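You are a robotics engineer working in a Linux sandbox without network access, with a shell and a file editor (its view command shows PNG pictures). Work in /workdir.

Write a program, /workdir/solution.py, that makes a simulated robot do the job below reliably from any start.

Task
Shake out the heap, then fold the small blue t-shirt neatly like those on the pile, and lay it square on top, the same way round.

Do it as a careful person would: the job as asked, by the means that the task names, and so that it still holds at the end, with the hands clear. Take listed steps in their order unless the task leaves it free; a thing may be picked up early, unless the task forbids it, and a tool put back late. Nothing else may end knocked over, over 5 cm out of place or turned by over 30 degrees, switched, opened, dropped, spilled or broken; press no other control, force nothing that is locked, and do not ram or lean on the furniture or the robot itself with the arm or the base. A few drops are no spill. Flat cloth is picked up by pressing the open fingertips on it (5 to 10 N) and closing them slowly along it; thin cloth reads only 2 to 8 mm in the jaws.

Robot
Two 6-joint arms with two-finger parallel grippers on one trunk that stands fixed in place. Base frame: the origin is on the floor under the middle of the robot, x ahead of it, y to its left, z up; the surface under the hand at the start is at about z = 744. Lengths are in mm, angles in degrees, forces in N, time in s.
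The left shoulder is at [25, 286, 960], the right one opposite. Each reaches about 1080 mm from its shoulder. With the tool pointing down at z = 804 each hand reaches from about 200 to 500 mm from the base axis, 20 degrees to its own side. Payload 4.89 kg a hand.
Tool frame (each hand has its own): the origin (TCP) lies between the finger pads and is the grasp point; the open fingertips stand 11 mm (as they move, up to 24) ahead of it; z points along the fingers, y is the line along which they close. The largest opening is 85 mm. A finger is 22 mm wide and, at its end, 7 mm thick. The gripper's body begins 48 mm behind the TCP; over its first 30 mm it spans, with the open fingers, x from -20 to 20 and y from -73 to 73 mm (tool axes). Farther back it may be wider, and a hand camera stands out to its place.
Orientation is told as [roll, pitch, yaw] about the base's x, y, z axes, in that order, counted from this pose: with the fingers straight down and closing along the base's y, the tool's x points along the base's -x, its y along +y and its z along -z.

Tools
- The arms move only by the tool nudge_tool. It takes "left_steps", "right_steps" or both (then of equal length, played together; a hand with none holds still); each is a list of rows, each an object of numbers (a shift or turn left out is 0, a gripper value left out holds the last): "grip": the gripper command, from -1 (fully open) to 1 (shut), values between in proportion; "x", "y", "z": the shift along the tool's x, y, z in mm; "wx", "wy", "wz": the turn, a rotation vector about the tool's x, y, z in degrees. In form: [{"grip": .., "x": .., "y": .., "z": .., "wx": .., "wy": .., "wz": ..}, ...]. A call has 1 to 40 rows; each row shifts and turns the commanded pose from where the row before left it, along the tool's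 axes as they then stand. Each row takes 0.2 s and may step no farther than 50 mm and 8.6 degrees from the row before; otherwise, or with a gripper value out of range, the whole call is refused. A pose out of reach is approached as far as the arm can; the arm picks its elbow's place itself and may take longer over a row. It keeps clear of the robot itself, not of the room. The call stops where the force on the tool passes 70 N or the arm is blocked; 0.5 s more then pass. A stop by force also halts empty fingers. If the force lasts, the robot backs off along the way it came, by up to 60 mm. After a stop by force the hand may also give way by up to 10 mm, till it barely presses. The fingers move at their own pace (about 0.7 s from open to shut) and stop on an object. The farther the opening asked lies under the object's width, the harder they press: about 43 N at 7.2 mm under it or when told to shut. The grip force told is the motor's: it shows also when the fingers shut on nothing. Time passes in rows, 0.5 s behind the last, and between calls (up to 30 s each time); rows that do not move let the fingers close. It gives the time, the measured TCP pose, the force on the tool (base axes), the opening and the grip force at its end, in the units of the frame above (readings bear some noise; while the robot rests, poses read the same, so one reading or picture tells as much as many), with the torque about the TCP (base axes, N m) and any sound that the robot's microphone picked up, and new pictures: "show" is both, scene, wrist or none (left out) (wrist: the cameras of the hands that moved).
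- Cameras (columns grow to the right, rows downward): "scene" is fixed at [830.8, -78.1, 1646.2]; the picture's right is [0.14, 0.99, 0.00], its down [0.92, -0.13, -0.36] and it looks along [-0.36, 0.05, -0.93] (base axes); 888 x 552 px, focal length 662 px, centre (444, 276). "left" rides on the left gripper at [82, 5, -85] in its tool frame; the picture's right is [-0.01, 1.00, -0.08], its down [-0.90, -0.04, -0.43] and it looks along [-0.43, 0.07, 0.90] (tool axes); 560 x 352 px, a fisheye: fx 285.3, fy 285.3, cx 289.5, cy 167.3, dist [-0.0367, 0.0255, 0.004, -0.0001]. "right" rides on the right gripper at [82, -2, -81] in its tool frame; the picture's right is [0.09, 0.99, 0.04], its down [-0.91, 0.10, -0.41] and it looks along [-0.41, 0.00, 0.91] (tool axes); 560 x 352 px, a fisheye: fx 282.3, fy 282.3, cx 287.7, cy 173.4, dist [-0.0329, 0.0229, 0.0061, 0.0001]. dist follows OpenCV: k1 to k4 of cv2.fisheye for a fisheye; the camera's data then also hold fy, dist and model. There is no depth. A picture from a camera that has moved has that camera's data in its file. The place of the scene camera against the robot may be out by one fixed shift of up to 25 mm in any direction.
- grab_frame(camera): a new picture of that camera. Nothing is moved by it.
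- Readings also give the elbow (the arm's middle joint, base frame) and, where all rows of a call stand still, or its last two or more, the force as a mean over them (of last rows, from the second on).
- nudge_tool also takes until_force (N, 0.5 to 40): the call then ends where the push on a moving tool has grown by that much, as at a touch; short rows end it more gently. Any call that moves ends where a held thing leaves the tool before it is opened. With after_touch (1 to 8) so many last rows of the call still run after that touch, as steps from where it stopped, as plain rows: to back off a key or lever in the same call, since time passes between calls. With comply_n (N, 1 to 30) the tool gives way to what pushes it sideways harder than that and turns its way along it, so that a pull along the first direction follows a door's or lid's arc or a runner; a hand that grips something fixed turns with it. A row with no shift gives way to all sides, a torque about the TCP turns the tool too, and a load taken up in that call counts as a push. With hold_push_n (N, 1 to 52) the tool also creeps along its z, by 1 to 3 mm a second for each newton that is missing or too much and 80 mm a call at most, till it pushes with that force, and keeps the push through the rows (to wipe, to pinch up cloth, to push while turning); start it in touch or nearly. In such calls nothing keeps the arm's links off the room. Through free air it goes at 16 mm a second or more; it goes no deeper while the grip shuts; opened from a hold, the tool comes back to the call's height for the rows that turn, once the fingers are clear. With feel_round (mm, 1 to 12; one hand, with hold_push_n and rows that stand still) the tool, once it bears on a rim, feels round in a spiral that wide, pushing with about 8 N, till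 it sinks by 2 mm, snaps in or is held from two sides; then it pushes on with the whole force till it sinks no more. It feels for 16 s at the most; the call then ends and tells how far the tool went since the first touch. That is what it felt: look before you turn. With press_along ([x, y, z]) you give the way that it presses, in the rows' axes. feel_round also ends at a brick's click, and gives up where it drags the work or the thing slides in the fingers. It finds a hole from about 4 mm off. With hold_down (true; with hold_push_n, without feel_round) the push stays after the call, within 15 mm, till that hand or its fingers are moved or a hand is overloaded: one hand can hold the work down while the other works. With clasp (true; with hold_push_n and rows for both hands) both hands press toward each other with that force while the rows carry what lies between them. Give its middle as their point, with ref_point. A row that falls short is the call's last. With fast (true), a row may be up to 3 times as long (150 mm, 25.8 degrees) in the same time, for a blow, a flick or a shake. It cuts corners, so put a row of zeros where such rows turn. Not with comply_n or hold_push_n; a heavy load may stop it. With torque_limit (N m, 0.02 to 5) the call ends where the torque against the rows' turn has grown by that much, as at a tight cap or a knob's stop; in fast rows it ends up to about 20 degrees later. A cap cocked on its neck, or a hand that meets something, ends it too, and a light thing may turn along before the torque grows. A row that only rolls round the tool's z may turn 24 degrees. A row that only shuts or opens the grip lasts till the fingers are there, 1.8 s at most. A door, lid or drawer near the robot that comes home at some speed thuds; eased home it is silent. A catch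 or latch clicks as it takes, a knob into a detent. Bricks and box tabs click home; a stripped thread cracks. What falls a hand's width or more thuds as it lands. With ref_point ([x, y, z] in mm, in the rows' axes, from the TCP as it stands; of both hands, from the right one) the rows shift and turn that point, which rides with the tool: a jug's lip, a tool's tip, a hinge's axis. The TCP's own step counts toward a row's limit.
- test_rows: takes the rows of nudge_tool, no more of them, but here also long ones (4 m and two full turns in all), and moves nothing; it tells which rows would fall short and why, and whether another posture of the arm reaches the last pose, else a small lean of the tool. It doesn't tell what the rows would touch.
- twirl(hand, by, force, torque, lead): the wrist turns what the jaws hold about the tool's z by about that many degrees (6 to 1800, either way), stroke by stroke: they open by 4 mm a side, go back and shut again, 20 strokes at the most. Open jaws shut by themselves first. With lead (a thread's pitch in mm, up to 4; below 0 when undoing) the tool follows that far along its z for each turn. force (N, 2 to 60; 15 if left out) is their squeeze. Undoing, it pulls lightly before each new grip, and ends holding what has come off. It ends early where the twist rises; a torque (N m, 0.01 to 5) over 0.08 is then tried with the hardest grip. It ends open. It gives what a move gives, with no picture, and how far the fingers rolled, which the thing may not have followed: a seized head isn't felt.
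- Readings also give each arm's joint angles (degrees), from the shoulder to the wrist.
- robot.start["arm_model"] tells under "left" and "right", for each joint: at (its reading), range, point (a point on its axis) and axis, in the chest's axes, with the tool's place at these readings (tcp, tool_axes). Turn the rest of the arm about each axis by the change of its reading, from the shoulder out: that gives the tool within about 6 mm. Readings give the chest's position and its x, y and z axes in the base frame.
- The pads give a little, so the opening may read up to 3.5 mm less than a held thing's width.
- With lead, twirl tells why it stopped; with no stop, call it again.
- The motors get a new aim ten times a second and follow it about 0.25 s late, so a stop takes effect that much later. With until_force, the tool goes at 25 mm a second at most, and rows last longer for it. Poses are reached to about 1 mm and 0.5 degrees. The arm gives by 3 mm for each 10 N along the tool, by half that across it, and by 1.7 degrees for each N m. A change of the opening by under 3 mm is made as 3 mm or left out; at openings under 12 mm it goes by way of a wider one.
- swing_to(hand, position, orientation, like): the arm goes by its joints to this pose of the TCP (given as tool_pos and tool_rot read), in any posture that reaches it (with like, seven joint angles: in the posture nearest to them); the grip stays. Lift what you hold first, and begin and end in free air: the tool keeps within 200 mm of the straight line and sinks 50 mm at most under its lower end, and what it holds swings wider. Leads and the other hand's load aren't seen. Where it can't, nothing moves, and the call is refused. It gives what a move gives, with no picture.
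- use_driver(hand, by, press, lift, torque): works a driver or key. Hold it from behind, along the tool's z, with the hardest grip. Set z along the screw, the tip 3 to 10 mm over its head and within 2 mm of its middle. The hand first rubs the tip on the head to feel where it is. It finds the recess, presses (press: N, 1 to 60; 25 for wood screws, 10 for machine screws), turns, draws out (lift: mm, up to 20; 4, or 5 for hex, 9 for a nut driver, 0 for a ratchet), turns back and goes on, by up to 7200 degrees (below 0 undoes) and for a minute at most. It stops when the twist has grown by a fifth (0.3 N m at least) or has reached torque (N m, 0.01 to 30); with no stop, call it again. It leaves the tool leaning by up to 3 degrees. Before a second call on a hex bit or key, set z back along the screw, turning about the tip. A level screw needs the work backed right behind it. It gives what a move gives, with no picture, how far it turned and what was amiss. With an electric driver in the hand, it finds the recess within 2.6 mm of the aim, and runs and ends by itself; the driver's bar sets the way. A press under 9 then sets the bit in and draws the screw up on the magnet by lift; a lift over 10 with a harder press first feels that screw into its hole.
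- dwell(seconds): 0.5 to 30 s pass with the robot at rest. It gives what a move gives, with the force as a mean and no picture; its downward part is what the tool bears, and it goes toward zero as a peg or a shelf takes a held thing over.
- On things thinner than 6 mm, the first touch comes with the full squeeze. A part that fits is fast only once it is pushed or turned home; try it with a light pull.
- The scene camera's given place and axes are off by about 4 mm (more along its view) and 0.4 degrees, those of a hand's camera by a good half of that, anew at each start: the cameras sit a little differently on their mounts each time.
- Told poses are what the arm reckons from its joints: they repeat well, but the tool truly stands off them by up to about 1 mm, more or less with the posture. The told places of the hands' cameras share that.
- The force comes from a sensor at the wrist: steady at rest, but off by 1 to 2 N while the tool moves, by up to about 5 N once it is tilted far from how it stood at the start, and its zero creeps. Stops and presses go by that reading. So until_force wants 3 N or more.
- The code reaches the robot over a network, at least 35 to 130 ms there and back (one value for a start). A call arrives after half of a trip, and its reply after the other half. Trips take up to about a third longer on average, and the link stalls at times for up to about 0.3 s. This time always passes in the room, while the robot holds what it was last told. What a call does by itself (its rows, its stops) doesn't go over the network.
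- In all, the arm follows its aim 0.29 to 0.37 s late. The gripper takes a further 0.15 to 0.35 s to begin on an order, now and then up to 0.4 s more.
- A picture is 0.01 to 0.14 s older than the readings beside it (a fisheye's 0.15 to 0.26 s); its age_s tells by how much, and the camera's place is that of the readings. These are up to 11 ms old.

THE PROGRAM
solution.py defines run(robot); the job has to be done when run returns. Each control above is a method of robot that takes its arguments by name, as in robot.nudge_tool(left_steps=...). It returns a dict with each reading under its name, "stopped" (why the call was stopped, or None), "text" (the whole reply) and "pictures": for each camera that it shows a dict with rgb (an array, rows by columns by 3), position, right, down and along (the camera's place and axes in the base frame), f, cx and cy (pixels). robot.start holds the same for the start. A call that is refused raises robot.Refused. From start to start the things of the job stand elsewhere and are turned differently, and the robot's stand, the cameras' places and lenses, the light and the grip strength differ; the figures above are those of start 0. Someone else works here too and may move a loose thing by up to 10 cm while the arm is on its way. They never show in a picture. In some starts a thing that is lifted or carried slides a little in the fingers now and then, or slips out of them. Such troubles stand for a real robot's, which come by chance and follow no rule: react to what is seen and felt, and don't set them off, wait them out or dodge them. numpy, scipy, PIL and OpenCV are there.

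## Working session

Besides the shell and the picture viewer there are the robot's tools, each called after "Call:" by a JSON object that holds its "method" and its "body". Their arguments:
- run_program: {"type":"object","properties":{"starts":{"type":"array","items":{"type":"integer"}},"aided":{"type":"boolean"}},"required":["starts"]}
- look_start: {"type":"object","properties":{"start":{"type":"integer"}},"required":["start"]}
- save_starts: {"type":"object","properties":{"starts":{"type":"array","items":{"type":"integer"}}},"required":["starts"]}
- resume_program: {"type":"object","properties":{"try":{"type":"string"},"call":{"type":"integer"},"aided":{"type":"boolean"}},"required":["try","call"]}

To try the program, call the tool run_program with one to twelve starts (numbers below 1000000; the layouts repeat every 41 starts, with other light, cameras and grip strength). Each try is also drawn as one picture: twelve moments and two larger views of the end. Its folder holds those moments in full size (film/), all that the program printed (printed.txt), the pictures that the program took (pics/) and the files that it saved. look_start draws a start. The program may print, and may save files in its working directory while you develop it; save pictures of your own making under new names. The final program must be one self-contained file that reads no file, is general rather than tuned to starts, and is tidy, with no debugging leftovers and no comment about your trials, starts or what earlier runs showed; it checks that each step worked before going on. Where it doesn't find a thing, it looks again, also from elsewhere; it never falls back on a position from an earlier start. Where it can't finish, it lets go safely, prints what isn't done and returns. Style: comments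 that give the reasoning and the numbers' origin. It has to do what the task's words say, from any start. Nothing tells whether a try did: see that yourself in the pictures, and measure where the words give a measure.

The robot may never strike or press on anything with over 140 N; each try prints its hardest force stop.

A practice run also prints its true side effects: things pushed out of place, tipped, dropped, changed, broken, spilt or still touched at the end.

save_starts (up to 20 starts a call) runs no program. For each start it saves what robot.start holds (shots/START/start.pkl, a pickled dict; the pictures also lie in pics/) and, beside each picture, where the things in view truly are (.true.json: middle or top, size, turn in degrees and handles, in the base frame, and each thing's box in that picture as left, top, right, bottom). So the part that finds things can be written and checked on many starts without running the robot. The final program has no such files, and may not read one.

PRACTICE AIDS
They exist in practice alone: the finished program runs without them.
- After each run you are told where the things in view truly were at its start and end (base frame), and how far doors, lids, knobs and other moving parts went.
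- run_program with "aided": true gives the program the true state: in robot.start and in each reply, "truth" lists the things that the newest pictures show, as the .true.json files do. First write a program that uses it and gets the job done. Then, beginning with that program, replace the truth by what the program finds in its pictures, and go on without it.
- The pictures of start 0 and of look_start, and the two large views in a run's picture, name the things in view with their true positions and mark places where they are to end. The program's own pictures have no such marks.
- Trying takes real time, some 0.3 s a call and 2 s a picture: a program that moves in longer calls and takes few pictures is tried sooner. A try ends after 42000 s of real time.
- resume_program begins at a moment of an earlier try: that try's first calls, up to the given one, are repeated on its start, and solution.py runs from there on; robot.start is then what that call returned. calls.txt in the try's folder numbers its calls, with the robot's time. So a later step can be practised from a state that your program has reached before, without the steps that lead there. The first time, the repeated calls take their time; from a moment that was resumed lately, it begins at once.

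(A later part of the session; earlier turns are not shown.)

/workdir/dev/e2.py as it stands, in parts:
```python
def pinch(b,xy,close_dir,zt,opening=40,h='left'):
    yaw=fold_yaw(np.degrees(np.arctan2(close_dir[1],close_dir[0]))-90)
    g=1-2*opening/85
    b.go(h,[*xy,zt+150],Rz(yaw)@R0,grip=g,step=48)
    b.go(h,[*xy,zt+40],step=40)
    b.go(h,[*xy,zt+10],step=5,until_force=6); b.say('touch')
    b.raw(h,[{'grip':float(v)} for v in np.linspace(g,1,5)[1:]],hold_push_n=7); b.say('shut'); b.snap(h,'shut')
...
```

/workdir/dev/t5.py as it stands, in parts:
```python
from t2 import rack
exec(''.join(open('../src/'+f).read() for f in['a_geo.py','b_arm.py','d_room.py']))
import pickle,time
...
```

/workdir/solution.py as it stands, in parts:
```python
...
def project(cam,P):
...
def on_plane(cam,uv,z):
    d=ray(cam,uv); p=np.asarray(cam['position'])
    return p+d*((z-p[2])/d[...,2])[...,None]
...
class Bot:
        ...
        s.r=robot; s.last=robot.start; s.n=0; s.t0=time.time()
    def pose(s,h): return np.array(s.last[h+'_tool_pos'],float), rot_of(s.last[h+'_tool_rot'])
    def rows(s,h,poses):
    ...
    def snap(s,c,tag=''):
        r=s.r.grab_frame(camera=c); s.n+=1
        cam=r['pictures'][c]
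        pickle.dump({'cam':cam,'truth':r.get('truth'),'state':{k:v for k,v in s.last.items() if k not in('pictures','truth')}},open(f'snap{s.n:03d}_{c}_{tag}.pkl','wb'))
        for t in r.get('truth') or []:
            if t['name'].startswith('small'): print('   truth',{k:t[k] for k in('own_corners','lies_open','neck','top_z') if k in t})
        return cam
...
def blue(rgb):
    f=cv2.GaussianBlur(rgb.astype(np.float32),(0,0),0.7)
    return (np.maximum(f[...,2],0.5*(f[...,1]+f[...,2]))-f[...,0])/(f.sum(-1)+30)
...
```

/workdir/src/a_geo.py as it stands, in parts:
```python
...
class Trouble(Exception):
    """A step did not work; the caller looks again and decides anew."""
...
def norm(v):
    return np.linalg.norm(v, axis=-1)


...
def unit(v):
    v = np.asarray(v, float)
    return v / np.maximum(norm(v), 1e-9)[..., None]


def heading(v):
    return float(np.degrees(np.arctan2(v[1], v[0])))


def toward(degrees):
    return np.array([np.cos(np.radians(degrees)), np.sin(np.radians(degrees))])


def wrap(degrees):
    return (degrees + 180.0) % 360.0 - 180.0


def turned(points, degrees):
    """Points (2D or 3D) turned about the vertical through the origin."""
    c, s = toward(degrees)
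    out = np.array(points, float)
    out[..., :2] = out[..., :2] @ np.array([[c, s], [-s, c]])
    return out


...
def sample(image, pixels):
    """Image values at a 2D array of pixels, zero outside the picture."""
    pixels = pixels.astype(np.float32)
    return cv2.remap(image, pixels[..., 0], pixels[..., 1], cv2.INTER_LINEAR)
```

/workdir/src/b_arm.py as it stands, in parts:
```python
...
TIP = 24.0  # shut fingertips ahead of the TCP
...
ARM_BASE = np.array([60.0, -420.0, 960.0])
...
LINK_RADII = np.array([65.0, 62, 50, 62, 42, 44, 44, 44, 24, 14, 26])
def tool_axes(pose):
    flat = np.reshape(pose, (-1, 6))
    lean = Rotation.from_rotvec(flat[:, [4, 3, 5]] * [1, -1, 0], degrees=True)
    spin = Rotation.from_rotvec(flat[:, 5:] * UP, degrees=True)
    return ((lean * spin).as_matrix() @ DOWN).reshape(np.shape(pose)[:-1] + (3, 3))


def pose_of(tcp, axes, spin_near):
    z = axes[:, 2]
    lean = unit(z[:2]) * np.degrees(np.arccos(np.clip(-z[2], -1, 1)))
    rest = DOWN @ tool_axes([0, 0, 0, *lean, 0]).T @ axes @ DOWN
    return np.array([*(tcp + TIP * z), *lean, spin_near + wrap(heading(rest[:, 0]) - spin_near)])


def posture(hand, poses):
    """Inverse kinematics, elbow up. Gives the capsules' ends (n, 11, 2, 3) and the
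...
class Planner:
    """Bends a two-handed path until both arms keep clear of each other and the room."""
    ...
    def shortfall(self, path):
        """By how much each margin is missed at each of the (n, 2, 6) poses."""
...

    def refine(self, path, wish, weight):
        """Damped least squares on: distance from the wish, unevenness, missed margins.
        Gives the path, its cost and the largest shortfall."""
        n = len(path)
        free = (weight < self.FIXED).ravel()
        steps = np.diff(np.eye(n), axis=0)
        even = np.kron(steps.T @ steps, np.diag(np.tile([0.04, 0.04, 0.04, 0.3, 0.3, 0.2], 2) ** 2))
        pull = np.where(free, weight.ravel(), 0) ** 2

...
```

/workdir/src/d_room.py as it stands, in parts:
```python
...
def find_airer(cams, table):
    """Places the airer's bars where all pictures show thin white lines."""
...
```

```bash
cd /workdir/src; cat > c_body.py <<'EOF'
# ---------------------------------------------------------------- moving

ROW_TIME = 0.2
FULL_OPEN = 85.0
PARKED = np.array([150.0, -60.0, 1080.0, 0.0, 0.0, 60.0])  # right hand, over the robot's own bench


class Body:
    """The two arms: plans paths, plays them as rows and keeps the commanded poses."""

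    def __init__(self, robot, table):
        self.robot = robot
        self.reply = robot.start
        self.planner = Planner(table)
        self.aim = np.zeros((2, 6))
        self.aim = self.measured()

    def reading(self, name):
        return np.array([self.reply[f"{hand}_{name}"] for hand in HANDS], float)

    def measured(self):
        axes = Rotation.from_euler("xyz", self.reading("tool_rot"), degrees=True).as_matrix() @ DOWN
        return np.array([pose_of(*hand) for hand in zip(self.reading("tool_pos"), axes, self.aim[:, 5])])

    def picture(self, camera):
        return self.robot.grab_frame(camera=camera)["pictures"][camera]

    def send(self, rows, **options):
        self.reply = self.robot.nudge_tool(**{f"{HANDS[h]}_steps": r for h, r in rows.items()}, **options)

    def play(self, path, speed=225.0, opening=None, **options):
        """Goes through the (n, 2, 6) poses at that speed (mm/s); opening is {hand: mm}."""
        opening = opening or {}
        path = np.concatenate([self.aim[None], path])
        hands = [h for h in (LEFT, RIGHT) if h in opening or np.ptp(path[:, h], axis=0).max() > 0.01]
        if not hands:
            return
        shifts, turns = self.steps(path)
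        if not options.get("fast"):
            rows = np.maximum(norm(shifts) / (speed * ROW_TIME), norm(turns) / 7.8).max(1) + 1e-6
            clock = np.concatenate([[0], np.cumsum(rows)])
            ticks = np.linspace(0, clock[-1], int(np.ceil(clock[-1])) + 1)
            path = np.apply_along_axis(lambda values: np.interp(ticks, clock, values), 0, path)
            shifts, turns = self.steps(path)
        rows = {h: [dict(zip(("x", "y", "z", "wx", "wy", "wz"), map(float, (*shift, *turn))))
                    for shift, turn in zip(shifts[:, h], turns[:, h])] for h in hands}
        for hand, width in opening.items():
            rows[hand][0].update(grip_row(width))
        for first in range(0, len(shifts), 40):
            self.send({h: r[first:first + 40] for h, r in rows.items()}, **options)
            self.aim = path[min(first + 40, len(shifts))].copy()
            # A hand that runs out of a quick move reads up to 10 mm behind its aim.
            if self.reply["stopped"] or norm((self.measured() - self.aim)[:, :3]).max() > 15:
                self.aim = self.measured()
                if "until_force" in options and self.reply["stopped"]:
                    return
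                raise Trouble(self.reply["stopped"] or "a hand fell short of its aim")

    @staticmethod
    def steps(path):
        """Shifts and turns from pose to pose, in the tool's axes."""
        axes = tool_axes(path)
        back = axes[:-1].swapaxes(-1, -2)
        shifts = (back @ np.diff(path[..., :3] - TIP * axes[..., 2], axis=0)[..., None])[..., 0]
        turns = Rotation.from_matrix((back @ axes[1:]).reshape(-1, 3, 3)).as_rotvec(degrees=True)
        return shifts, turns.reshape(shifts.shape)

    def shifted(self, hands, shift):
        poses = self.aim.copy()
        poses[hands, :3] += shift
        return poses

    def route(self, start, goal):
        """A clear way between two pairs of poses for empty hands, or None."""
        count = int(max(norm((goal - start)[:, :3]).max() / 50, abs(goal - start)[:, 3:].max() / 15)) + 4
        shares = np.linspace(0, 1, count)[:, None, None]
        moving = abs(goal - start).max(1) > 0.01
        for rise, give_way in ((60, 0), (60, 150), (250, 300)):
            wish = start + (goal - start) * shares
            bulge = np.sin(np.pi * shares[:, 0]) ** 0.5
            wish[:, :, 2] += bulge * np.minimum([rise, 60], 0.5 * norm((goal - start)[:, :2]) + give_way)
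            wish[:, RIGHT, :2] += give_way * bulge * unit(PARKED[:2] - wish[:, RIGHT, :2])
            weight = np.tile([0.01, 0.01, 0.1, 0.01, 0.01, 0.01], (count, 2, 1))
            weight[[0, -1]] = Planner.FIXED
            if not give_way:
                weight[:, ~moving] = Planner.FIXED
            path = self.planner.refine(wish, wish, weight)[0]
            short = self.planner.shortfall(path).max(1)
            if short[1:-1].max() <= max(8, short[0]):
                return path
        return None

    def travel(self, goal, opening=None):
        path = self.route(self.aim, np.array(goal))
        if path is None:
            raise Trouble("no clear way for the arms")
        self.play(path[1:], opening=opening)

    def aim_camera(self, eye, lean, spin=0.0):
        """Brings the left camera to the place eye, the right hand out of its view."""
        pose = np.array([0, 0, 0, *lean, spin], float)
        pose[:3] = eye - tool_axes(pose) @ [80, 0, -83 - TIP]  # the camera's place on the hand
        wish = np.array([[pose, PARKED]])
        weight = np.array([[[0.05, 0.05, 0.02, 0.2, 0.2, 0.2], [Planner.FIXED] * 6]])
        self.travel(self.planner.refine(wish, wish, weight)[0][0], opening={LEFT: FULL_OPEN})
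        self.reply = self.robot.dwell(seconds=0.5)  # pictures are up to 0.26 s older than their poses
        return self.picture("left")


def grip_row(width):
    return {"grip": float(1 - 2 * width / FULL_OPEN)}


EOF
cat > e_view.py <<'EOF'
# ---------------------------------------------------------------- the table from above

CELL = 2.0  # mm a cell of the top view
CORNER = np.array([150.0, -300.0])  # base-frame place of its first cell
CELLS = (480, 680)


def to_cell(points):
    return (np.asarray(points)[..., :2] - CORNER) / CELL


def blueness(rgb):
    """Above zero on blue and teal cloth, below on wood, whatever the brightness."""
    r, g, b = np.moveaxis(cv2.GaussianBlur(rgb.astype(np.float32), (0, 0), 0.7), -1, 0)
    return (b - r) / (r + g + b + 30)


class TopView:
    """Pictures laid onto a level plane, less what the arms hide."""

    def __init__(self, shots, height):
        self.points = np.moveaxis(np.indices(CELLS), 0, -1) * CELL + CORNER
        plane = np.dstack([self.points, np.full(CELLS, height)])
        best = np.zeros(CELLS, np.float32)
        self.rgb = np.zeros(CELLS + (3,), np.uint8)
        for cam, poses in shots:
            pixels = project(cam, plane)
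            quality = sample(self.clear_part(cam, poses), pixels)
            self.rgb[quality > best] = sample(cam["rgb"], pixels)[quality > best]
            best = np.maximum(best, quality)
        self.seen = best > 2
        self.blue = blueness(self.rgb)

    @staticmethod
    def clear_part(cam, poses):
        """For each pixel, its distance from the picture's rim and from the arms."""
        clear = np.zeros(cam["rgb"].shape[:2], np.uint8)
        clear[1:-1, 1:-1] = 1
        balls = []
        for hand in (LEFT, RIGHT):
            ends, axes = posture(hand, poses[hand][None])[0][0], tool_axes(poses[hand])
            links = list(zip(ends, LINK_RADII))
            if norm(cam["position"] - poses[hand, :3]) < 200:  # its own hand: only the open fingers show
                links = links[:7] + [(poses[hand, :3] + np.array(ends) * [1, side, 1] @ axes.T, radius)
                                     for side in (-1, 1) for ends, radius in
                                     (([[0, 47, -20], [0, 50, -55]], 15), ([[0, 72, -60], [0, 30, -68]], 19))]
            balls += [(centre, radius) for (a, b), radius in links for centre in np.linspace(a, b, 12)]
        for centre, radius in balls:
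            size = 1.1 * cam["f"] * np.arcsin(min(1, radius / norm(centre - cam["position"])))
            cv2.circle(clear, tuple(map(int, project(cam, centre))), int(size), 0, -1)
        return cv2.distanceTransform(clear, cv2.DIST_L2, 3)

    def cloths(self):
        """Masks of the blue things, with their prints filled in."""
        wood = np.median(self.blue[self.seen & (self.blue < 0.03)])
        sure = self.seen & (self.blue > 0.06)
        if sure.sum() < 500:
            return []
        mask = self.seen & (self.blue > max(0.0, (wood + np.median(self.blue[sure])) / 2))
        labels, count = ndi.label(ndi.binary_fill_holes(ndi.binary_opening(mask)))
        found = [labels == i + 1 for i in range(count) if (sure & (labels == i + 1)).sum() * CELL ** 2 > 6000]
        return found


def outline(mask):
    """A mask's rim as base-frame points 2 mm apart, anticlockwise from above."""
    rim = max(cv2.findContours(mask.astype(np.uint8), cv2.RETR_EXTERNAL, cv2.CHAIN_APPROX_NONE)[0], key=len)
    rim = ndi.gaussian_filter1d(rim[:, 0, ::-1] * CELL + CORNER, 1.0, axis=0, mode="wrap")
    return resampled(rim if cv2.contourArea(rim.astype(np.float32), True) > 0 else rim[::-1], 2.0)


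def resampled(loop, spacing):
    loop = np.vstack([loop, loop[:1]])
    run = np.concatenate([[0], np.cumsum(norm(np.diff(loop, axis=0)))])
    at = np.linspace(0, run[-1], int(run[-1] / spacing), endpoint=False)
    return np.stack([np.interp(at, run, loop[:, k]) for k in (0, 1)], -1)


EOF
cat > f_hands.py <<'EOF'
# ---------------------------------------------------------------- handling cloth

TABLE_GUESS = 744.0  # from the brief; the true height is felt at the start
HOVER = 70.0  # fingertips over the table before a pinch and after letting go
WORK_MIDDLE = np.array([520.0, 450.0])  # free table that both hands reach


class Handler(Body):
    """Pinching, carrying and laying down cloth."""

    @property
    def table(self):
        return self.planner.table

    def feel_table(self, spot):
        """Touches bare table with the shut left fingers."""
        self.travel([[*spot, TABLE_GUESS + 30, 0, 0, 0], PARKED], opening={LEFT: 0.0})
        self.play([self.shifted([LEFT], -60 * UP)], speed=15, until_force=5)
        if not self.reply["stopped"]:
            raise Trouble("the table was not felt")
        self.reply = self.robot.dwell(seconds=0.5)
        self.planner.table = self.measured()[LEFT, 2]
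        self.play([self.shifted([LEFT], 30 * UP)])
        self.settle()

    def settle(self):
        """After a move that force ended, takes the aim from the hands at rest in free air."""
        self.reply = self.robot.dwell(seconds=0.5)
        self.aim = self.measured()

    def plan_carry(self, tracks, closings, twists=(0,)):
        """The best way to pinch and carry. tracks is {hand: (n, 4) x, y, height over the
        table, turn of the cloth}, starting at the pinch; closings is {hand: the heading
        along which its jaws should close}, from which they may differ by one of twists.
        Gives (cost, path) with a hovering pose added at each end, or None."""
        hands = list(tracks)
        count = len(tracks[hands[0]]) + 2
        wish = np.tile([self.aim[LEFT], PARKED], (count, 1, 1))
        weight = np.full(wish.shape, Planner.FIXED)
        for hand, track in tracks.items():
            track = np.array(track, float)[[0, *range(count - 2), -1]]
            track[[0, -1], 2] += HOVER
            wish[:, hand] = np.insert(track + [0, 0, self.table, 0], [3, 3], 0, axis=1)
            weight[:, hand, 3:] = [0.08, 0.08, 0.12]
            weight[:2, hand, 5] = Planner.FIXED
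        choices = [[(spin, twist) for twist in twists for spin in closings[hand] + twist + np.arange(-450, 451, 180)
                    if abs(spin + wish[:, hand, 5] - (15, 50)[hand]).max() < 175] for hand in hands]
        tried = []
        for choice in itertools.product(*choices):
            guess = wish.copy()
            guess[:, hands, 5] += [spin for spin, _ in choice]
            # A quick trial on three poses picks the spins worth planning in full.
            few = [1, count // 2, count - 2]
            _, cost, short = self.planner.refine(guess[few], guess[few], weight[few], level={0: hands}, evenness=0.3)
            extra = sum(0.1 * twist ** 2 for _, twist in choice)
            tried.append((cost + extra + 20 * short, extra, guess))
        plans = []
        for _, extra, guess in sorted(tried, key=lambda t: t[0])[:5]:
            path, cost, short = self.planner.refine(guess, guess, weight, level={1: hands})
            if short < 8:
                plans.append((cost + extra, path))
            if len(plans) == 2:
                break
        return min(plans, key=lambda plan: plan[0], default=None)

    def pinch(self, path, hands, opening, height):
        """Goes to the first two poses of a planned carry and pinches the cloth there."""
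        self.travel(path[0], opening={hand: opening for hand in hands})
        near = path[1].copy()
        near[hands, 2] = self.table + height
        self.play([near], speed=150)
        rows = [{}] * int(2 + height / 5) + [grip_row(width) for width in (0.66 * opening, 0.36 * opening, 0)]
        self.send({hand: rows for hand in hands}, hold_push_n=7)
        # The press moved the aim along the fingers: to where they are, plus 2 mm that the arm gives.
        for hand in hands:
            along = tool_axes(self.aim[hand])[:, 2]
            self.aim[hand, :3] += along * ((self.measured() - self.aim)[hand, :3] @ along + 2)
        self.check_hold(hands)

    def check_hold(self, hands):
        if self.reading("grip_width")[hands].min() < 0.8:
            raise Trouble("the cloth is not in the jaws")

    def let_go(self, hands, opening=30.0):
        self.send({hand: [grip_row(opening)] for hand in hands})


EOF
python3 - <<'EOF'
s=open('b_arm.py').read()
a=s.index("    def refine(self")
s=s[:a]+'''    def refine(self, path, wish, weight, level=None, evenness=1.0):
        """Damped least squares on the distance from the wish, on unevenness and on missed
        margins. level is {pose number: hands whose two fingertips must be equally high}.
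        Gives the path, its cost and its largest shortfall."""
        n = len(path)
        free = (weight < self.FIXED).ravel()
        steps = np.diff(np.eye(n), axis=0)
        stiff = np.kron(steps.T @ steps, np.diag(np.tile([0.04, 0.04, 0.04, 0.3, 0.3, 0.2], 2) ** 2))
        stiff = evenness ** 2 * stiff + np.diag(np.where(free, weight.ravel(), 0) ** 2)
        levelled = np.zeros((n, 2))
        for index, hands in (level or {}).items():
            levelled[index, hands] = 100.0

        def faults(paths):
            short = self.shortfall(paths.reshape(-1, 2, 6)).reshape(paths.shape[:-2] + (-1,))
            return np.concatenate([short, levelled * tool_axes(paths)[..., 2, 1]], -1)

        def cost(x, fault):
            return (fault ** 2).sum() + (x - wish).ravel() @ stiff @ (x - wish).ravel()

        fault, damping = faults(path), 0.03
        now = cost(path, fault)
        for _ in range(40):
            slope = (faults(path + 0.05 * np.eye(12).reshape(12, 1, 2, 6)) - fault) / 0.05
            hessian = stiff.copy()
            for i in range(n):
                hessian[12 * i:12 * i + 12, 12 * i:12 * i + 12] += slope[:, i] @ slope[:, i].T
            gradient = dot(slope, fault).T.ravel() + stiff @ (path - wish).ravel()
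            hessian, step, gain = hessian[np.ix_(free, free)], np.zeros(12 * n), 0.0
            while gain <= 0 and damping < 1e3:
                step[free] = np.linalg.solve(hessian + damping * np.eye(free.sum()), -gradient[free])
                trial = path + step.reshape(path.shape) * min(1, 25 / (abs(step).max() + 1e-9))
                trial_fault = faults(trial)
                gain = now - cost(trial, trial_fault)
                damping *= 0.3 if gain > 0 else 5
            if gain > 0:
                path, fault, now = trial, trial_fault, now - gain
            if gain <= 0.002 * now:
                break
        return path, now, abs(fault).max()


'''
open('b_arm.py','w').write(s)
EOF
cat > ../dev/dbg.py <<'EOF'
# ---- development logging
import time as _time, pickle as _pickle, os as _os
_T0=_time.time(); _N=[0]; _TRUTH={}
def log(*a): print(f"[{_time.time()-_T0:.0f}s]",*a,flush=True)
def _note(r):
    for t in r.get('truth') or []:
        if t['name'].startswith('small'): _TRUTH['shirt']=t
    P=[t for t in r.get('truth') or [] if t['name'].startswith('folded')]
    if P: _TRUTH['pile']=P
def dump(tag,**k):
    _N[0]+=1; _pickle.dump(dict(k,truth=dict(_TRUTH)),open(f'd{_N[0]:03d}_{tag}.pkl','wb'))
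_send=Body.send
def _send2(s,rows,**o):
    _send(s,rows,**o); r=s.reply; H=list(rows); m=s.measured()
    log(f"clk {r['clock']} n={len(rows[H[0]])} {o or ''}",*[f"{'LR'[h]} {m[h].round(1).tolist()} F{s.reading('force')[h].tolist()} w{s.reading('grip_width')[h]}" for h in H],r['stopped'] or '')
Body.send=_send2
def _pic(s,camera):
    r=s.robot.grab_frame(camera=camera); _note(r); return r['pictures'][camera]
Body.picture=_pic
EOF
cat > ../dev/e4.py <<'EOF'
def leave_airer(b):
    """The right hand starts beside or over the airer: it rises and swings toward the table about its base."""
    start=b.aim[RIGHT].copy(); pan=b.reply['right_joint angles'][0]; path=[]
    for turn in np.arange(2.5,55-pan,2.5):
        pose=start.copy(); pose[:3]=turned(start[:3]-ARM_BASE,turn)+ARM_BASE+UP*np.interp(turn,[0,5,20],[0,55,150]); pose[5]+=turn
        path.append([b.aim[LEFT],pose])
    b.play(path)
def look(b,at,height=470,tag='look'):
    eye=np.array([*at,b.table+height]); shots=[]
    for lean in (25,50):
        cam=b.aim_camera(eye,(lean,0)); shots.append((cam,b.aim.copy()))
    dump(tag,shots=shots,table=b.table,scene=b.picture('scene'))
    t=_TRUTH.get('shirt'); log(tag,t and {k:t[k] for k in('own_corners','lies_open','neck')})
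    return TopView(shots,b.table+4)
def inward(view,mask,p,r=45):
    P=view.points[mask]; return unit(P[norm(P-p)<r].mean(0)-p)
def line(a,b,step=70):
    a,b=np.array(a,float),np.array(b,float); return list(np.linspace(a,b,int(norm((b-a)[:3])/step)+2)[1:])
def draw_out(b,view,mask,tips,shake):
    for tip in tips:
        d=inward(view,mask,tip); p=tip+20*d
        up=[[*p,0,0]]+line([*p,0,0],[*(p+0.25*(np.array([560,330])-p)),300,0]); up+=line(up[-1],[560,330,540,0])
        down=line(up[-1],[500,280,470,0]); down+=line(down[-1],[490,690,70,0]); down+=line(down[-1],[490,760,10,0])
        plan=b.plan_carry({LEFT:up+down},{LEFT:heading(d)},(0,-45,45,90))
        if plan: break
    else: raise Trouble('no reachable edge')
    path=plan[1]; log('draw_out',p,plan[0])
    b.pinch(path,[LEFT],40,18)
    b.play(path[2:len(up)+1]); b.check_hold([LEFT])
    if shake:
        top=b.aim.copy(); low=b.shifted([LEFT],-70*UP)
        b.play([low,low,top,top]*2,fast=True)
    dump('hang1',left=b.picture('left'),scene=b.picture('scene'),aim=b.aim.copy())
    b.play(path[len(up)+1:-1]); b.check_hold([LEFT]); b.let_go([LEFT]); b.play(path[-1:])
def spread_tracks(P,width,depth):
    """P: pinch points (left,right)"""
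    mid,span,turn=P.mean(0),norm(P[0]-P[1]),wrap(90-heading(P[0]-P[1]))
    def pair(m,s,z,t):
        half=toward(90-turn+t)*s/2; return np.array([[*(m+half),z,t],[*(m-half),z,t]])
    y=220+width/2 if width>400 else 420
    top=np.array([320,y]); n=int(max(norm(top-mid),depth,abs(turn)*4)/60)+2
    up=[pair(mid+(top-mid)*k**1.5,span,(depth+30)*(1-(1-k)**1.5),turn*k) for k in np.linspace(0,1,n)]
    down=[pair(np.array([x,y]),width,z,turn) for x,z in [(320,depth+30),*np.linspace((340,depth-30),(670,40),6),(720,10)]]
    T=np.array(up+down); return {LEFT:T[:,0],RIGHT:T[:,1]},n
def spread(b,view,mask,tips,depth=380):
    D=np.array([inward(view,mask,t) for t in tips]); P=np.array(tips)+20*D; plans=[]
    for o in ([0,1],[1,0]):
        if abs(wrap(heading(P[o[0]]-P[o[1]])-65))>110: continue
        tracks,n=spread_tracks(P[o],440,depth)
        plan=b.plan_carry(tracks,{h:heading(D[o[h]]) for h in (0,1)},(0,-45,45,90))
        if plan: plans.append((*plan,n,o))
    if not plans: raise Trouble('out of reach')
    cost,path,n,o=min(plans,key=lambda p:p[0]); log('spread',P[o].round().tolist(),cost)
    H=[LEFT,RIGHT]
    b.pinch(path,H,40,14)
    b.play(path[2:n+1]); b.check_hold(H)
    span=norm(P[0]-P[1])
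    wide=b.aim.copy(); wide[LEFT,1]+=(500-span)/2; wide[RIGHT,1]-=(500-span)/2
    b.play([wide],speed=25,until_force=3)
    b.settle(); width=norm((b.aim[0]-b.aim[1])[:3]); log('width',span,width,b.reading('force').tolist())
    wish=path[n+1:].copy(); wish[:,LEFT,1]=wish[:,RIGHT,1]+width-8
    weight=np.full(wish.shape,Planner.FIXED); weight[:,:,3:]=0.1
    down,_,short=b.planner.refine(wish,wish,weight); log('short',short)
    b.play(down[:1]); top=b.aim.copy(); low=b.shifted(H,-60*UP)
    b.play([low,low,top,top]*2,fast=True)
    dump('hang2',left=b.picture('left'),right=b.picture('right'),scene=b.picture('scene'),aim=b.aim.copy()); log(_TRUTH['shirt']['own_corners'])
    b.play(down[1:-1]); b.check_hold(H); b.let_go(H); b.play(down[-1:])
def run(robot):
    b=Handler(robot,TABLE_GUESS); _note(robot.start)
    b.play([[[560,400,1150,0,0,0],b.aim[RIGHT]]]); leave_airer(b)
    b.play([[b.aim[LEFT],PARKED]])
    cams=list(robot.start['pictures'].values())+[b.aim_camera(np.array([620,330,1200]),(15,-65))]
    b.feel_table([550,480])
    b.planner.bars,score=find_airer(cams,b.table); log('table',b.table,'airer',b.planner.bars[:2,1].round().tolist(),score); dump('airer',cams=cams,table=b.table)
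    view=look(b,[600,100],520,'over'); M=view.cloths(); C=[view.points[m].mean(0) for m in M]; log(C)
    pile=min(C,key=lambda c:c[0])
    def shirt(at,h=470):
        view=look(b,at,h); M=[m for m in view.cloths() if norm(view.points[m].mean(0)-pile)>90]
        m=max(M,key=np.sum); return view,m,outline(m)
    view,m,rim=shirt(max(C,key=lambda c:c[0])-[30,-20],400)
    r=norm(rim-view.points[m].mean(0)); r=r-ndi.gaussian_filter1d(r,25,mode='wrap')*0.6
    tips=[rim[i] for i in np.argsort(-r) if r[i]==ndi.maximum_filter1d(r,25,mode='wrap')[i] and norm(rim[i]-pile)>190]
    draw_out(b,view,m,tips,True)
    stage=0
    for it in range(5):
        view,m,rim=shirt(WORK_MIDDLE+[0,30])
        d=norm(rim[:,None]-rim[None]); i,j=np.unravel_index(d.argmax(),d.shape); ends=sorted([rim[i],rim[j]],key=lambda p:p[1])
        try:
            if stage==0 and d.max()<400 and it<2: draw_out(b,view,m,ends[:1],False); continue
            if stage==0: spread(b,view,m,ends)
            elif stage==1:
                ends=[rim[norm(rim-p).argmin()] for p in held]
                apex=rim[rim[:,0].argmin()]; spread(b,view,m,[apex,max(ends,key=lambda e:norm(e-apex))])
            elif stage==2:
                spread(b,view,m,[np.array(p[:2]) for p in _TRUTH['shirt']['own_corners'][2:]])
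            else: return
            stage+=1; held=[b.aim[0,:2]+[0,40],b.aim[1,:2]-[0,40]]
        except Trouble as e:
            log('TROUBLE',e); H=[h for h in (0,1) if b.reading('grip_width')[h]<20]
            if H: b.let_go(H); b.play([b.shifted(H,60*UP)]); b.settle()
            else: stage+=1
    shirt(WORK_MIDDLE+[0,30])
EOF
cat > ../dev/fake.py <<'EOF'
"""Kinematic stand-in for the robot, to catch errors before a costly try."""
import pickle,numpy as np
from scipy.spatial.transform import Rotation as Rot
class Fake:
    class Refused(Exception): pass
    def __init__(s,start,pics):
        s.start=pickle.load(open(f'/workdir/shots/{start}/start.pkl','rb')); s.st=dict(s.start); s.pics=pics
        s.R={h:Rot.from_euler('xyz',s.st[h+'_tool_rot'],degrees=True).as_matrix()@np.diag([-1.,1,-1]) for h in('left','right')}
        s.mount={}
        for h in s.R:
            c=s.start['pictures'][h]; s.mount[h]={k:s.R[h].T@(c[k]-(np.array(s.st[h+'_tool_pos']) if k=='position' else 0)) for k in('position','right','down','along')}
    def nudge_tool(s,left_steps=None,right_steps=None,**o):
        s.st['stopped']=None; k=3 if o.get('fast') else 1
        for h,rows in(('left',left_steps),('right',right_steps)):
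            if not rows: continue
            assert len(rows)<=40
            for i,r in enumerate(rows):
                d=np.array([r.get(a,0) for a in 'xyz'],float); w=np.array([r.get('w'+a,0) for a in 'xyz'],float)
                if np.linalg.norm(d)>50*k or np.linalg.norm(w)>8.6*k: raise s.Refused(f'row too long {d} {w}')
                s.st[h+'_tool_pos']=(s.st[h+'_tool_pos']+s.R[h]@d).tolist(); s.R[h]=s.R[h]@Rot.from_rotvec(w,degrees=True).as_matrix()
                if 'grip' in r: s.st[h+'_grip_width']=max(3,(1-r['grip'])*42.5)
                if 'until_force' in o and i>=len(rows)//2-1: s.st['stopped']='force as was asked'; break
            s.st[h+'_tool_rot']=Rot.from_matrix(s.R[h]@np.diag([-1.,1,-1])).as_euler('xyz',degrees=True).tolist(); n=len(rows)
        s.st['clock']=round(s.st['clock']+0.2*n+0.6,1); return dict(s.st)
    def dwell(s,seconds): s.st['stopped']=None; return dict(s.st)
    def test_rows(s,**k): return {'text':'every row is in reach'}
    def grab_frame(s,camera):
        c=dict(s.start['pictures'][camera])
        if camera!='scene':
            for k,v in s.mount[camera].items(): c[k]=s.R[camera]@v+(np.array(s.st[camera+'_tool_pos']) if k=='position' else 0)
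        truth=s.pics(s,c); return {'pictures':{camera:c},'truth':truth}
EOF
cd ../dev; cat > t6.py <<'EOF'
import os,geo,fake,pickle,glob,numpy as np,cv2
S=[pickle.load(open(f,'rb')) for f in ['../runs/003_start0/snap001_left_high.pkl']+sorted(glob.glob('../runs/004_start0/*laid*'))]
S[0]['cam']=pickle.load(open('../shots/0/start.pkl','rb'))['pictures']['scene']
def pics(f,c):
    s=S[0] if f.st['clock']<40 else S[2]
    uv=np.moveaxis(np.indices(c['rgb'].shape[:2])[::-1],0,-1); p=geo.project(s['cam'],geo.on_plane(c,uv,748)).astype(np.float32)
    c['rgb']=cv2.remap(s['cam']['rgb'],p[...,0],p[...,1],1); return s['truth']
os.makedirs('/tmp/w',exist_ok=True); src=open('../solution.py').read(); os.chdir('/tmp/w'); g={}; exec(compile(src,'/workdir/solution.py','exec'),g); g['run'](fake.Fake(0,pics))
EOF
cat ../src/[a-f]_*.py dbg.py e4.py > ../solution.py; python3 t6.py | cut -c1-200 | head -60
```

```text
[0s] clk 2.0 n=7  L [560.0, 400.0, 1150.0, 0.0, 0.0, 0.0] F[0.0, 0.0, 0.0] w85.2 
[0s] clk 4.0 n=7  R [142.0, -75.4, 1213.5, -0.2, 0.1, 37.3] F[0.0, 0.0, 0.0] w85.2 
[0s] clk 5.2 n=3  R [150.0, -60.0, 1080.0, 0.0, -0.0, 60.0] F[0.0, 0.0, 0.0] w85.2 
[0s] clk 7.6 n=9  L [719.5, 245.2, 1174.2, 14.6, -64.0, -0.0] F[0.0, 0.0, 0.0] w85.0 
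[0s] clk 10.6 n=12  L [550.0, 480.0, 774.0, -0.0, 0.0, 0.0] F[0.0, 0.0, 0.0] w3.0 
[0s] clk 15.4 n=21 {'until_force': 5} L [550.0, 480.0, 745.4, -0.0, 0.0, 0.0] F[0.0, 0.0, 0.0] w3.0 force as was asked
[0s] clk 16.2 n=1  L [550.0, 480.0, 775.4, -0.0, 0.0, 0.0] F[0.0, 0.0, 0.0] w3.0 
[0s] table 745.428572092554 airer [[379.0, -244.0, 1298.0], [801.0, -268.0, 1298.0]] 44.14035
[0s] clk 19.6 n=14  L [717.7, 100.0, 1202.3, 25.0, 0.0, 0.0] F[0.0, 0.0, 0.0] w85.0 
[0s] clk 21.0 n=4  L [733.4, 100.0, 1257.9, 50.0, 0.0, 0.0] F[0.0, 0.0, 0.0] w85.0 
[1s] over {'own_corners': [[754.0, 80.0, 746.0], [770.0, 29.0, 746.0], [745.0, -79.0, 745.0], [689.0, 81.0, 745.0]], 'lies_open': 0.18, 'neck': [741.0, 7.0, 801.0]}
[1s] [array([790.85312085,  22.62098274])]
[1s] clk 22.8 n=6  L [878.6, 42.6, 1082.3, 25.0, 0.0, 0.0] F[0.0, 0.0, 0.0] w85.0 
[1s] clk 24.2 n=4  L [894.2, 42.6, 1137.9, 50.0, 0.0, 0.0] F[0.0, 0.0, 0.0] w85.0 
[1s] look {'own_corners': [[754.0, 80.0, 746.0], [770.0, 29.0, 746.0], [745.0, -79.0, 745.0], [689.0, 81.0, 745.0]], 'lies_open': 0.18, 'neck': [741.0, 7.0, 801.0]}Traceback (most recent call last):
  File "/workdir/dev/t6.py", line 8, in <module>
    os.makedirs('/tmp/w',exist_ok=True); src=open('../solution.py').read(); os.chdir('/tmp/w'); g={}; exec(compile(src,'/workdir/solution.py','exec'),g); g['run'](fake.Fake(0,pics))
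                                                                                                                                                          ~~~~~~~~^^^^^^^^^^^^^^^^^^^
  File "/workdir/solution.py", line 622, in run
    view,m,rim=shirt(max(C,key=lambda c:c[0])-[30,-20],400)
               ~~~~~^^^^^^^^^^^^^^^^^^^^^^^^^^^^^^^^^^^^^^^
  File "/workdir/solution.py", line 621, in shirt
    m=max(M,key=np.sum); return view,m,outline(m)
ValueError: max() iterable argument is empty
```

```bash
cd /workdir/dev; cat > lib.py <<'EOF'
import glob,pickle,sys,os,time
exec(''.join(open(f).read() for f in sorted(glob.glob('/workdir/src/[a-y]_*.py'))))
def load(f): return pickle.load(open(f,'rb'))
def save(im,name='m0'): cv2.imwrite(f'/workdir/pics/{name}.png',im[...,::-1])
def grid(ims,cols):
    h=max(i.shape[0] for i in ims);w=max(i.shape[1] for i in ims);r=(len(ims)+cols-1)//cols
    W=np.zeros((h*r,w*cols,3),np.uint8)
    for k,i in enumerate(ims): W[k//cols*h:k//cols*h+i.shape[0],k%cols*w:k%cols*w+i.shape[1]]=i
    return W
def px(p): return tuple(int(round(v)) for v in to_cell(p)[::-1])
def text(im,t,at=(3,12)):
    cv2.putText(im,t,at,0,0.42,(0,0,0),3); cv2.putText(im,t,at,0,0.42,(255,255,255),1); return im
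EOF
python3 -c "
from lib import *
d=load('/tmp/w/d002_over.pkl');v=TopView(d['shots'],748)
c=[np.dstack([np.clip(TopView.clear_part(*s)*3,0,255).astype(np.uint8)]*3) for s in d['shots']]
save(grid([v.rgb]+c[:1],2))"
```

```text
(no output)
```

View /workdir/pics/m0.png

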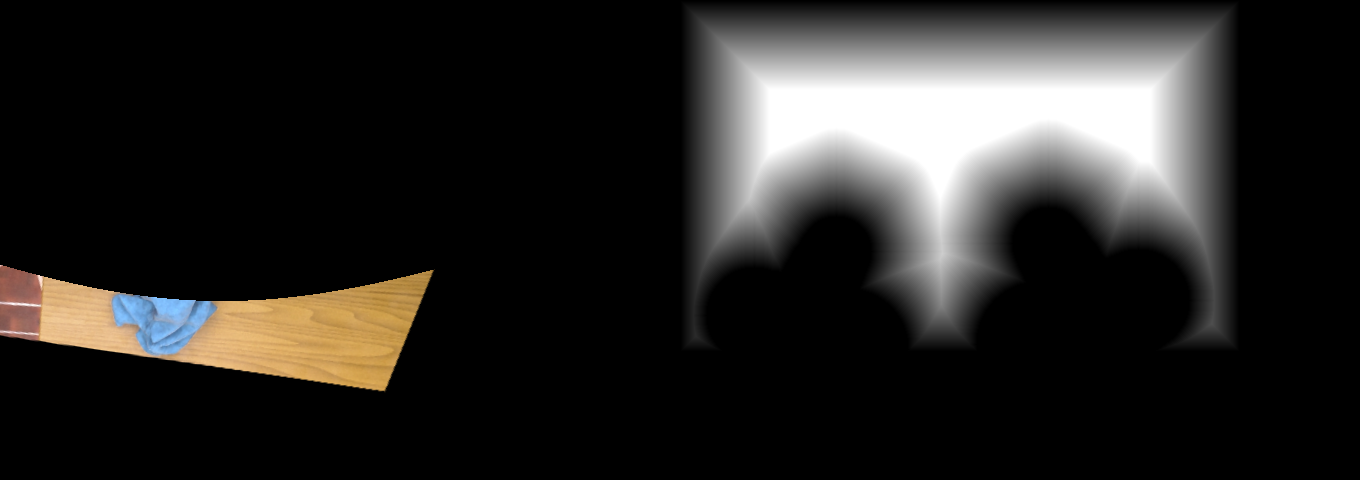

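```bash
cd /workdir/dev; sed -i 's/for lean in (25,50)/for lean in (-24,4)/; s/(15,-65)/(-10,-60)/' e4.py; cat ../src/[a-f]_*.py dbg.py e4.py > ../solution.py; python3 t6.py | sed 's/F\[0.0, 0.0, 0.0\]//g' | cut -c1-170 | grep -v own_corn | tail -n +9 | head -60
```

```text
[0s] clk 19.0 n=13  L [629.6, 100.0, 1135.1, -24.0, 0.0, 0.0]  w85.0 
[0s] clk 20.4 n=4  L [687.3, 100.0, 1164.3, 4.0, 0.0, 0.0]  w85.0 
[1s] [array([389.10584389, 403.87658357]), array([423.20985556, -43.30819881]), array([760.07948718,  37.61089744])]
[1s] clk 22.0 n=5  L [755.7, 59.3, 1013.2, -15.9, -3.9, 0.0]  w85.0 
[1s] clk 23.2 n=3  L [817.3, 57.6, 1044.3, 4.0, 0.0, -0.0]  w85.0 
[1s] draw_out [759.88491997 -56.89277718] 0.0
[1s] clk 25.2 n=7  L [759.9, -56.9, 815.4, 0.0, 0.0, -33.3]  w40.0 
[1s] clk 26.2 n=2  L [759.9, -56.9, 763.4, 0.0, 0.0, -33.3]  w40.0 
[1s] clk 28.4 n=8 {'hold_push_n': 7} L [759.9, -56.9, 763.4, 0.0, 0.0, -33.3]  w3.0 
[1s] clk 32.2 n=16  L [560.0, 330.0, 1287.4, 0.0, 0.0, -33.3]  w3.0 
[1s] clk 34.4 n=8 {'fast': True} L [560.0, 330.0, 1287.4, 0.0, 0.0, -33.3]  w3.0 
[1s] clk 38.6 n=18  L [490.0, 760.0, 757.4, 0.0, 0.0, -33.3]  w3.0 
[1s] clk 39.4 n=1  L [490.0, 760.0, 757.4, 0.0, 0.0, -33.3]  w30.000000000000004 
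[1s] clk 40.4 n=2  L [490.0, 760.0, 827.4, 0.0, 0.0, -33.3]  w30.000000000000004 
[1s] clk 43.0 n=10  L [549.6, 480.0, 1087.1, -24.0, 0.0, -0.0]  w85.0 
[1s] clk 44.4 n=4  L [607.3, 480.0, 1116.3, 4.0, 0.0, 0.0]  w85.0 
[2s] spread [[615.0, 770.0], [575.0, 356.0]] 6.0131111657054825
[2s] clk 48.0 n=15  L [614.8, 770.3, 817.4, -0.1, 0.0, -11.4]  w40.0 R [575.4, 356.4, 815.4, 7.3, 1.4, -0.8]  w40.0 
[2s] clk 49.0 n=2  L [614.8, 770.3, 761.4, -0.1, 0.0, -11.4]  w40.0 R [575.4, 356.4, 759.4, 6.9, 0.0, -0.8]  w40.0 
[2s] clk 51.0 n=7 {'hold_push_n': 7} L [614.8, 770.3, 761.4, -0.1, 0.0, -11.4]  w3.0 R [575.4, 356.4, 759.4, 6.9, 0.0, -0.8]  w3.0 
[2s] clk 54.0 n=12  L [320.0, 647.9, 1157.4, -0.8, 0.2, -5.9]  w3.0 R [319.8, 232.1, 1157.4, 1.6, -1.0, 4.6]  w3.0 
[2s] clk 56.4 n=9 {'until_force': 3} L [320.0, 666.6, 1157.4, -0.8, 0.2, -5.9]  w3.0 R [319.8, 213.4, 1157.4, 1.6, -1.0, 4.6]  w3.0 force as was asked
[2s] width 415.8157749292025 453.2314975051511 [[0.0, 0.0, 0.0], [0.0, 0.0, 0.0]]
[2s] short 0.04079758685824686
[2s] clk 57.2 n=1  L [320.0, 665.2, 1155.4, -1.6, 0.7, -5.9]  w3.0 R [320.0, 220.0, 1155.4, 1.7, -1.5, 4.6]  w3.0 
[2s] clk 59.4 n=8 {'fast': True} L [320.0, 665.2, 1155.4, -1.6, 0.7, -5.9]  w3.0 R [320.0, 220.0, 1155.4, 1.7, -1.5, 4.6]  w3.0 
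[2s] [[554.0, 357.0, 763.0], [592.0, 521.0, 746.0], [634.0, 772.0, 760.0], [589.0, 352.0, 757.0]]
[2s] clk 62.6 n=13  L [720.0, 665.2, 755.4, -0.2, 0.0, -5.9]  w3.0 R [720.0, 220.0, 755.4, 7.8, -5.7, 4.7]  w3.0 
[2s] clk 63.4 n=1  L [720.0, 665.2, 755.4, -0.2, 0.0, -5.9]  w30.000000000000004 R [720.0, 220.0, 755.4, 7.8, -5.7, 4.7]  w30.000000000000004 
[2s] clk 64.4 n=2  L [720.0, 665.2, 825.4, -0.2, 0.0, -5.9]  w30.000000000000004 R [720.0, 220.0, 825.4, 9.9, -5.9, 4.7]  w30.000000000000004 
[2s] clk 68.2 n=16  L [549.6, 480.0, 1085.1, -24.0, -0.0, -0.0]  w85.0 R [150.0, -60.0, 1080.0, 0.0, -0.0, 60.0]  w30.000000000000004 
[2s] clk 69.6 n=4  L [607.3, 480.0, 1114.3, 4.0, -0.0, 0.0]  w85.0 
[4s] spread [[652.0, 696.0], [534.0, 414.0]] 9.564129354642441
[4s] clk 73.4 n=16  L [652.2, 696.3, 815.4, 0.0, -0.0, -77.6]  w40.0 R [534.0, 414.3, 815.4, 0.9, 12.3, 91.0]  w40.0 
[4s] clk 74.4 n=2  L [652.2, 696.3, 759.4, 0.0, -0.0, -77.6]  w40.0 R [534.0, 414.3, 759.4, -0.1, 11.5, 91.0]  w40.0 
[4s] clk 76.4 n=7 {'hold_push_n': 7} L [652.2, 696.3, 759.4, 0.0, -0.0, -77.6]  w3.0 R [534.0, 414.3, 759.4, -0.1, 11.5, 91.0]  w3.0 
[4s] clk 79.6 n=13  L [320.0, 592.9, 1157.4, 0.0, -0.0, -54.8]  w3.0 R [320.0, 286.7, 1157.4, 1.3, 1.4, 113.7]  w3.0 
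[4s] clk 84.2 n=20 {'until_force': 3} L [320.0, 641.5, 1157.4, 0.0, -0.0, -54.8]  w3.0 R [320.0, 238.2, 1157.4, 1.3, 1.4, 113.7]  w3.0 force as was asked
[4s] width 305.8078350025814 403.30121862589175 [[0.0, 0.0, 0.0], [0.0, 0.0, 0.0]]
[4s] short 0.002218920792188328
[4s] clk 85.0 n=1  L [320.0, 615.3, 1155.4, -0.0, 0.0, -54.8]  w3.0 R [320.0, 220.0, 1155.4, 1.5, 0.4, 113.7]  w3.0 
[4s] clk 87.2 n=8 {'fast': True} L [320.0, 615.3, 1155.4, -0.0, 0.0, -54.8]  w3.0 R [320.0, 220.0, 1155.4, 1.5, 0.4, 113.7]  w3.0 
[4s] [[554.0, 357.0, 763.0], [592.0, 521.0, 746.0], [634.0, 772.0, 760.0], [589.0, 352.0, 757.0]]
[4s] clk 90.4 n=13  L [720.0, 615.3, 755.4, -0.0, 0.0, -54.8]  w3.0 R [720.0, 220.0, 755.4, 7.6, -5.7, 113.7]  w3.0 
[4s] clk 91.2 n=1  L [720.0, 615.3, 755.4, -0.0, 0.0, -54.8]  w30.000000000000004 R [720.0, 220.0, 755.4, 7.6, -5.7, 113.7]  w30.000000000000004 
[4s] clk 92.2 n=2  L [720.0, 615.3, 825.4, -0.0, 0.0, -54.8]  w30.000000000000004 R [720.0, 220.0, 825.4, 9.9, -5.9, 113.7]  w30.000000000000004 
[4s] clk 96.0 n=16  L [549.6, 480.0, 1085.1, -24.0, 0.0, 0.0]  w85.0 R [150.0, -60.0, 1080.0, 0.0, 0.0, 60.0]  w30.000000000000004 
[4s] clk 97.4 n=4  L [607.3, 480.0, 1114.3, 4.0, 0.0, -0.0]  w85.0 
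[5s] spread [[622.0, 756.0], [581.0, 370.0]] 6.860876713763817
[5s] clk 101.8 n=19  L [621.8, 756.2, 815.4, -0.0, 0.0, 142.4]  w40.0 R [581.1, 370.4, 815.4, 8.2, 4.6, 23.3]  w40.0 
[5s] clk 102.8 n=2  L [621.8, 756.2, 759.4, -0.0, 0.0, 142.4]  w40.0 R [581.1, 370.4, 759.4, 7.7, 3.4, 23.3]  w40.0 
[5s] clk 104.8 n=7 {'hold_push_n': 7} L [621.8, 756.2, 759.4, -0.0, 0.0, 142.4]  w3.0 R [581.1, 370.4, 759.4, 7.7, 3.4, 23.3]  w3.0 
[5s] clk 107.8 n=12  L [320.0, 634.0, 1157.4, -0.1, 0.1, 148.4]  w3.0 R [319.7, 245.9, 1157.4, 1.9, -0.4, 29.3]  w3.0 
[5s] clk 110.8 n=12 {'until_force': 3} L [320.0, 662.0, 1157.4, -0.1, 0.1, 148.4]  w3.0 R [319.7, 217.9, 1157.4, 1.9, -0.4, 29.3]  w3.0 force as was asked
[5s] width 387.935614753468 444.08504988293555 [[0.0, 0.0, 0.0], [0.0, 0.0, 0.0]]
[5s] short 0.011993594975479027
[5s] clk 111.6 n=1  L [320.0, 656.1, 1155.4, -0.1, 0.1, 148.4]  w3.0 R [320.0, 220.0, 1155.4, 1.9, -0.8, 29.3]  w3.0 
[5s] clk 113.8 n=8 {'fast': True} L [320.0, 656.1, 1155.4, -0.1, 0.1, 148.4]  w3.0 R [320.0, 220.0, 1155.4, 1.9, -0.8, 29.3]  w3.0 
[5s] [[554.0, 357.0, 763.0], [592.0, 521.0, 746.0], [634.0, 772.0, 760.0], [589.0, 352.0, 757.0]]
[5s] clk 117.0 n=13  L [720.0, 656.1, 755.4, -0.0, 0.0, 148.4]  w3.0 R [720.0, 220.0, 755.4, 7.6, -5.7, 29.3]  w3.0 
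```

```bash
cd /workdir/dev; sed -i 's/pile=min(C,key=lambda c:c\[0\])/pile=min(C,key=lambda c:norm(c-[440,0]))/' e4.py; cat ../src/[a-f]_*.py dbg.py e4.py > ../solution.py; sed -i 's/^def log(\*a): print(\(.*\),flush=True)/def log(*a): print(\1,flush=True,file=_LOG)/; s/^_T0=/_LOG=open("log.txt","w"); _T0=/' dbg.py; cat ../src/[a-f]_*.py dbg.py e4.py > ../solution.py; python3 t6.py; wc /tmp/w/log.txt
```

```text
  78 1506 9536 /tmp/w/log.txt
```

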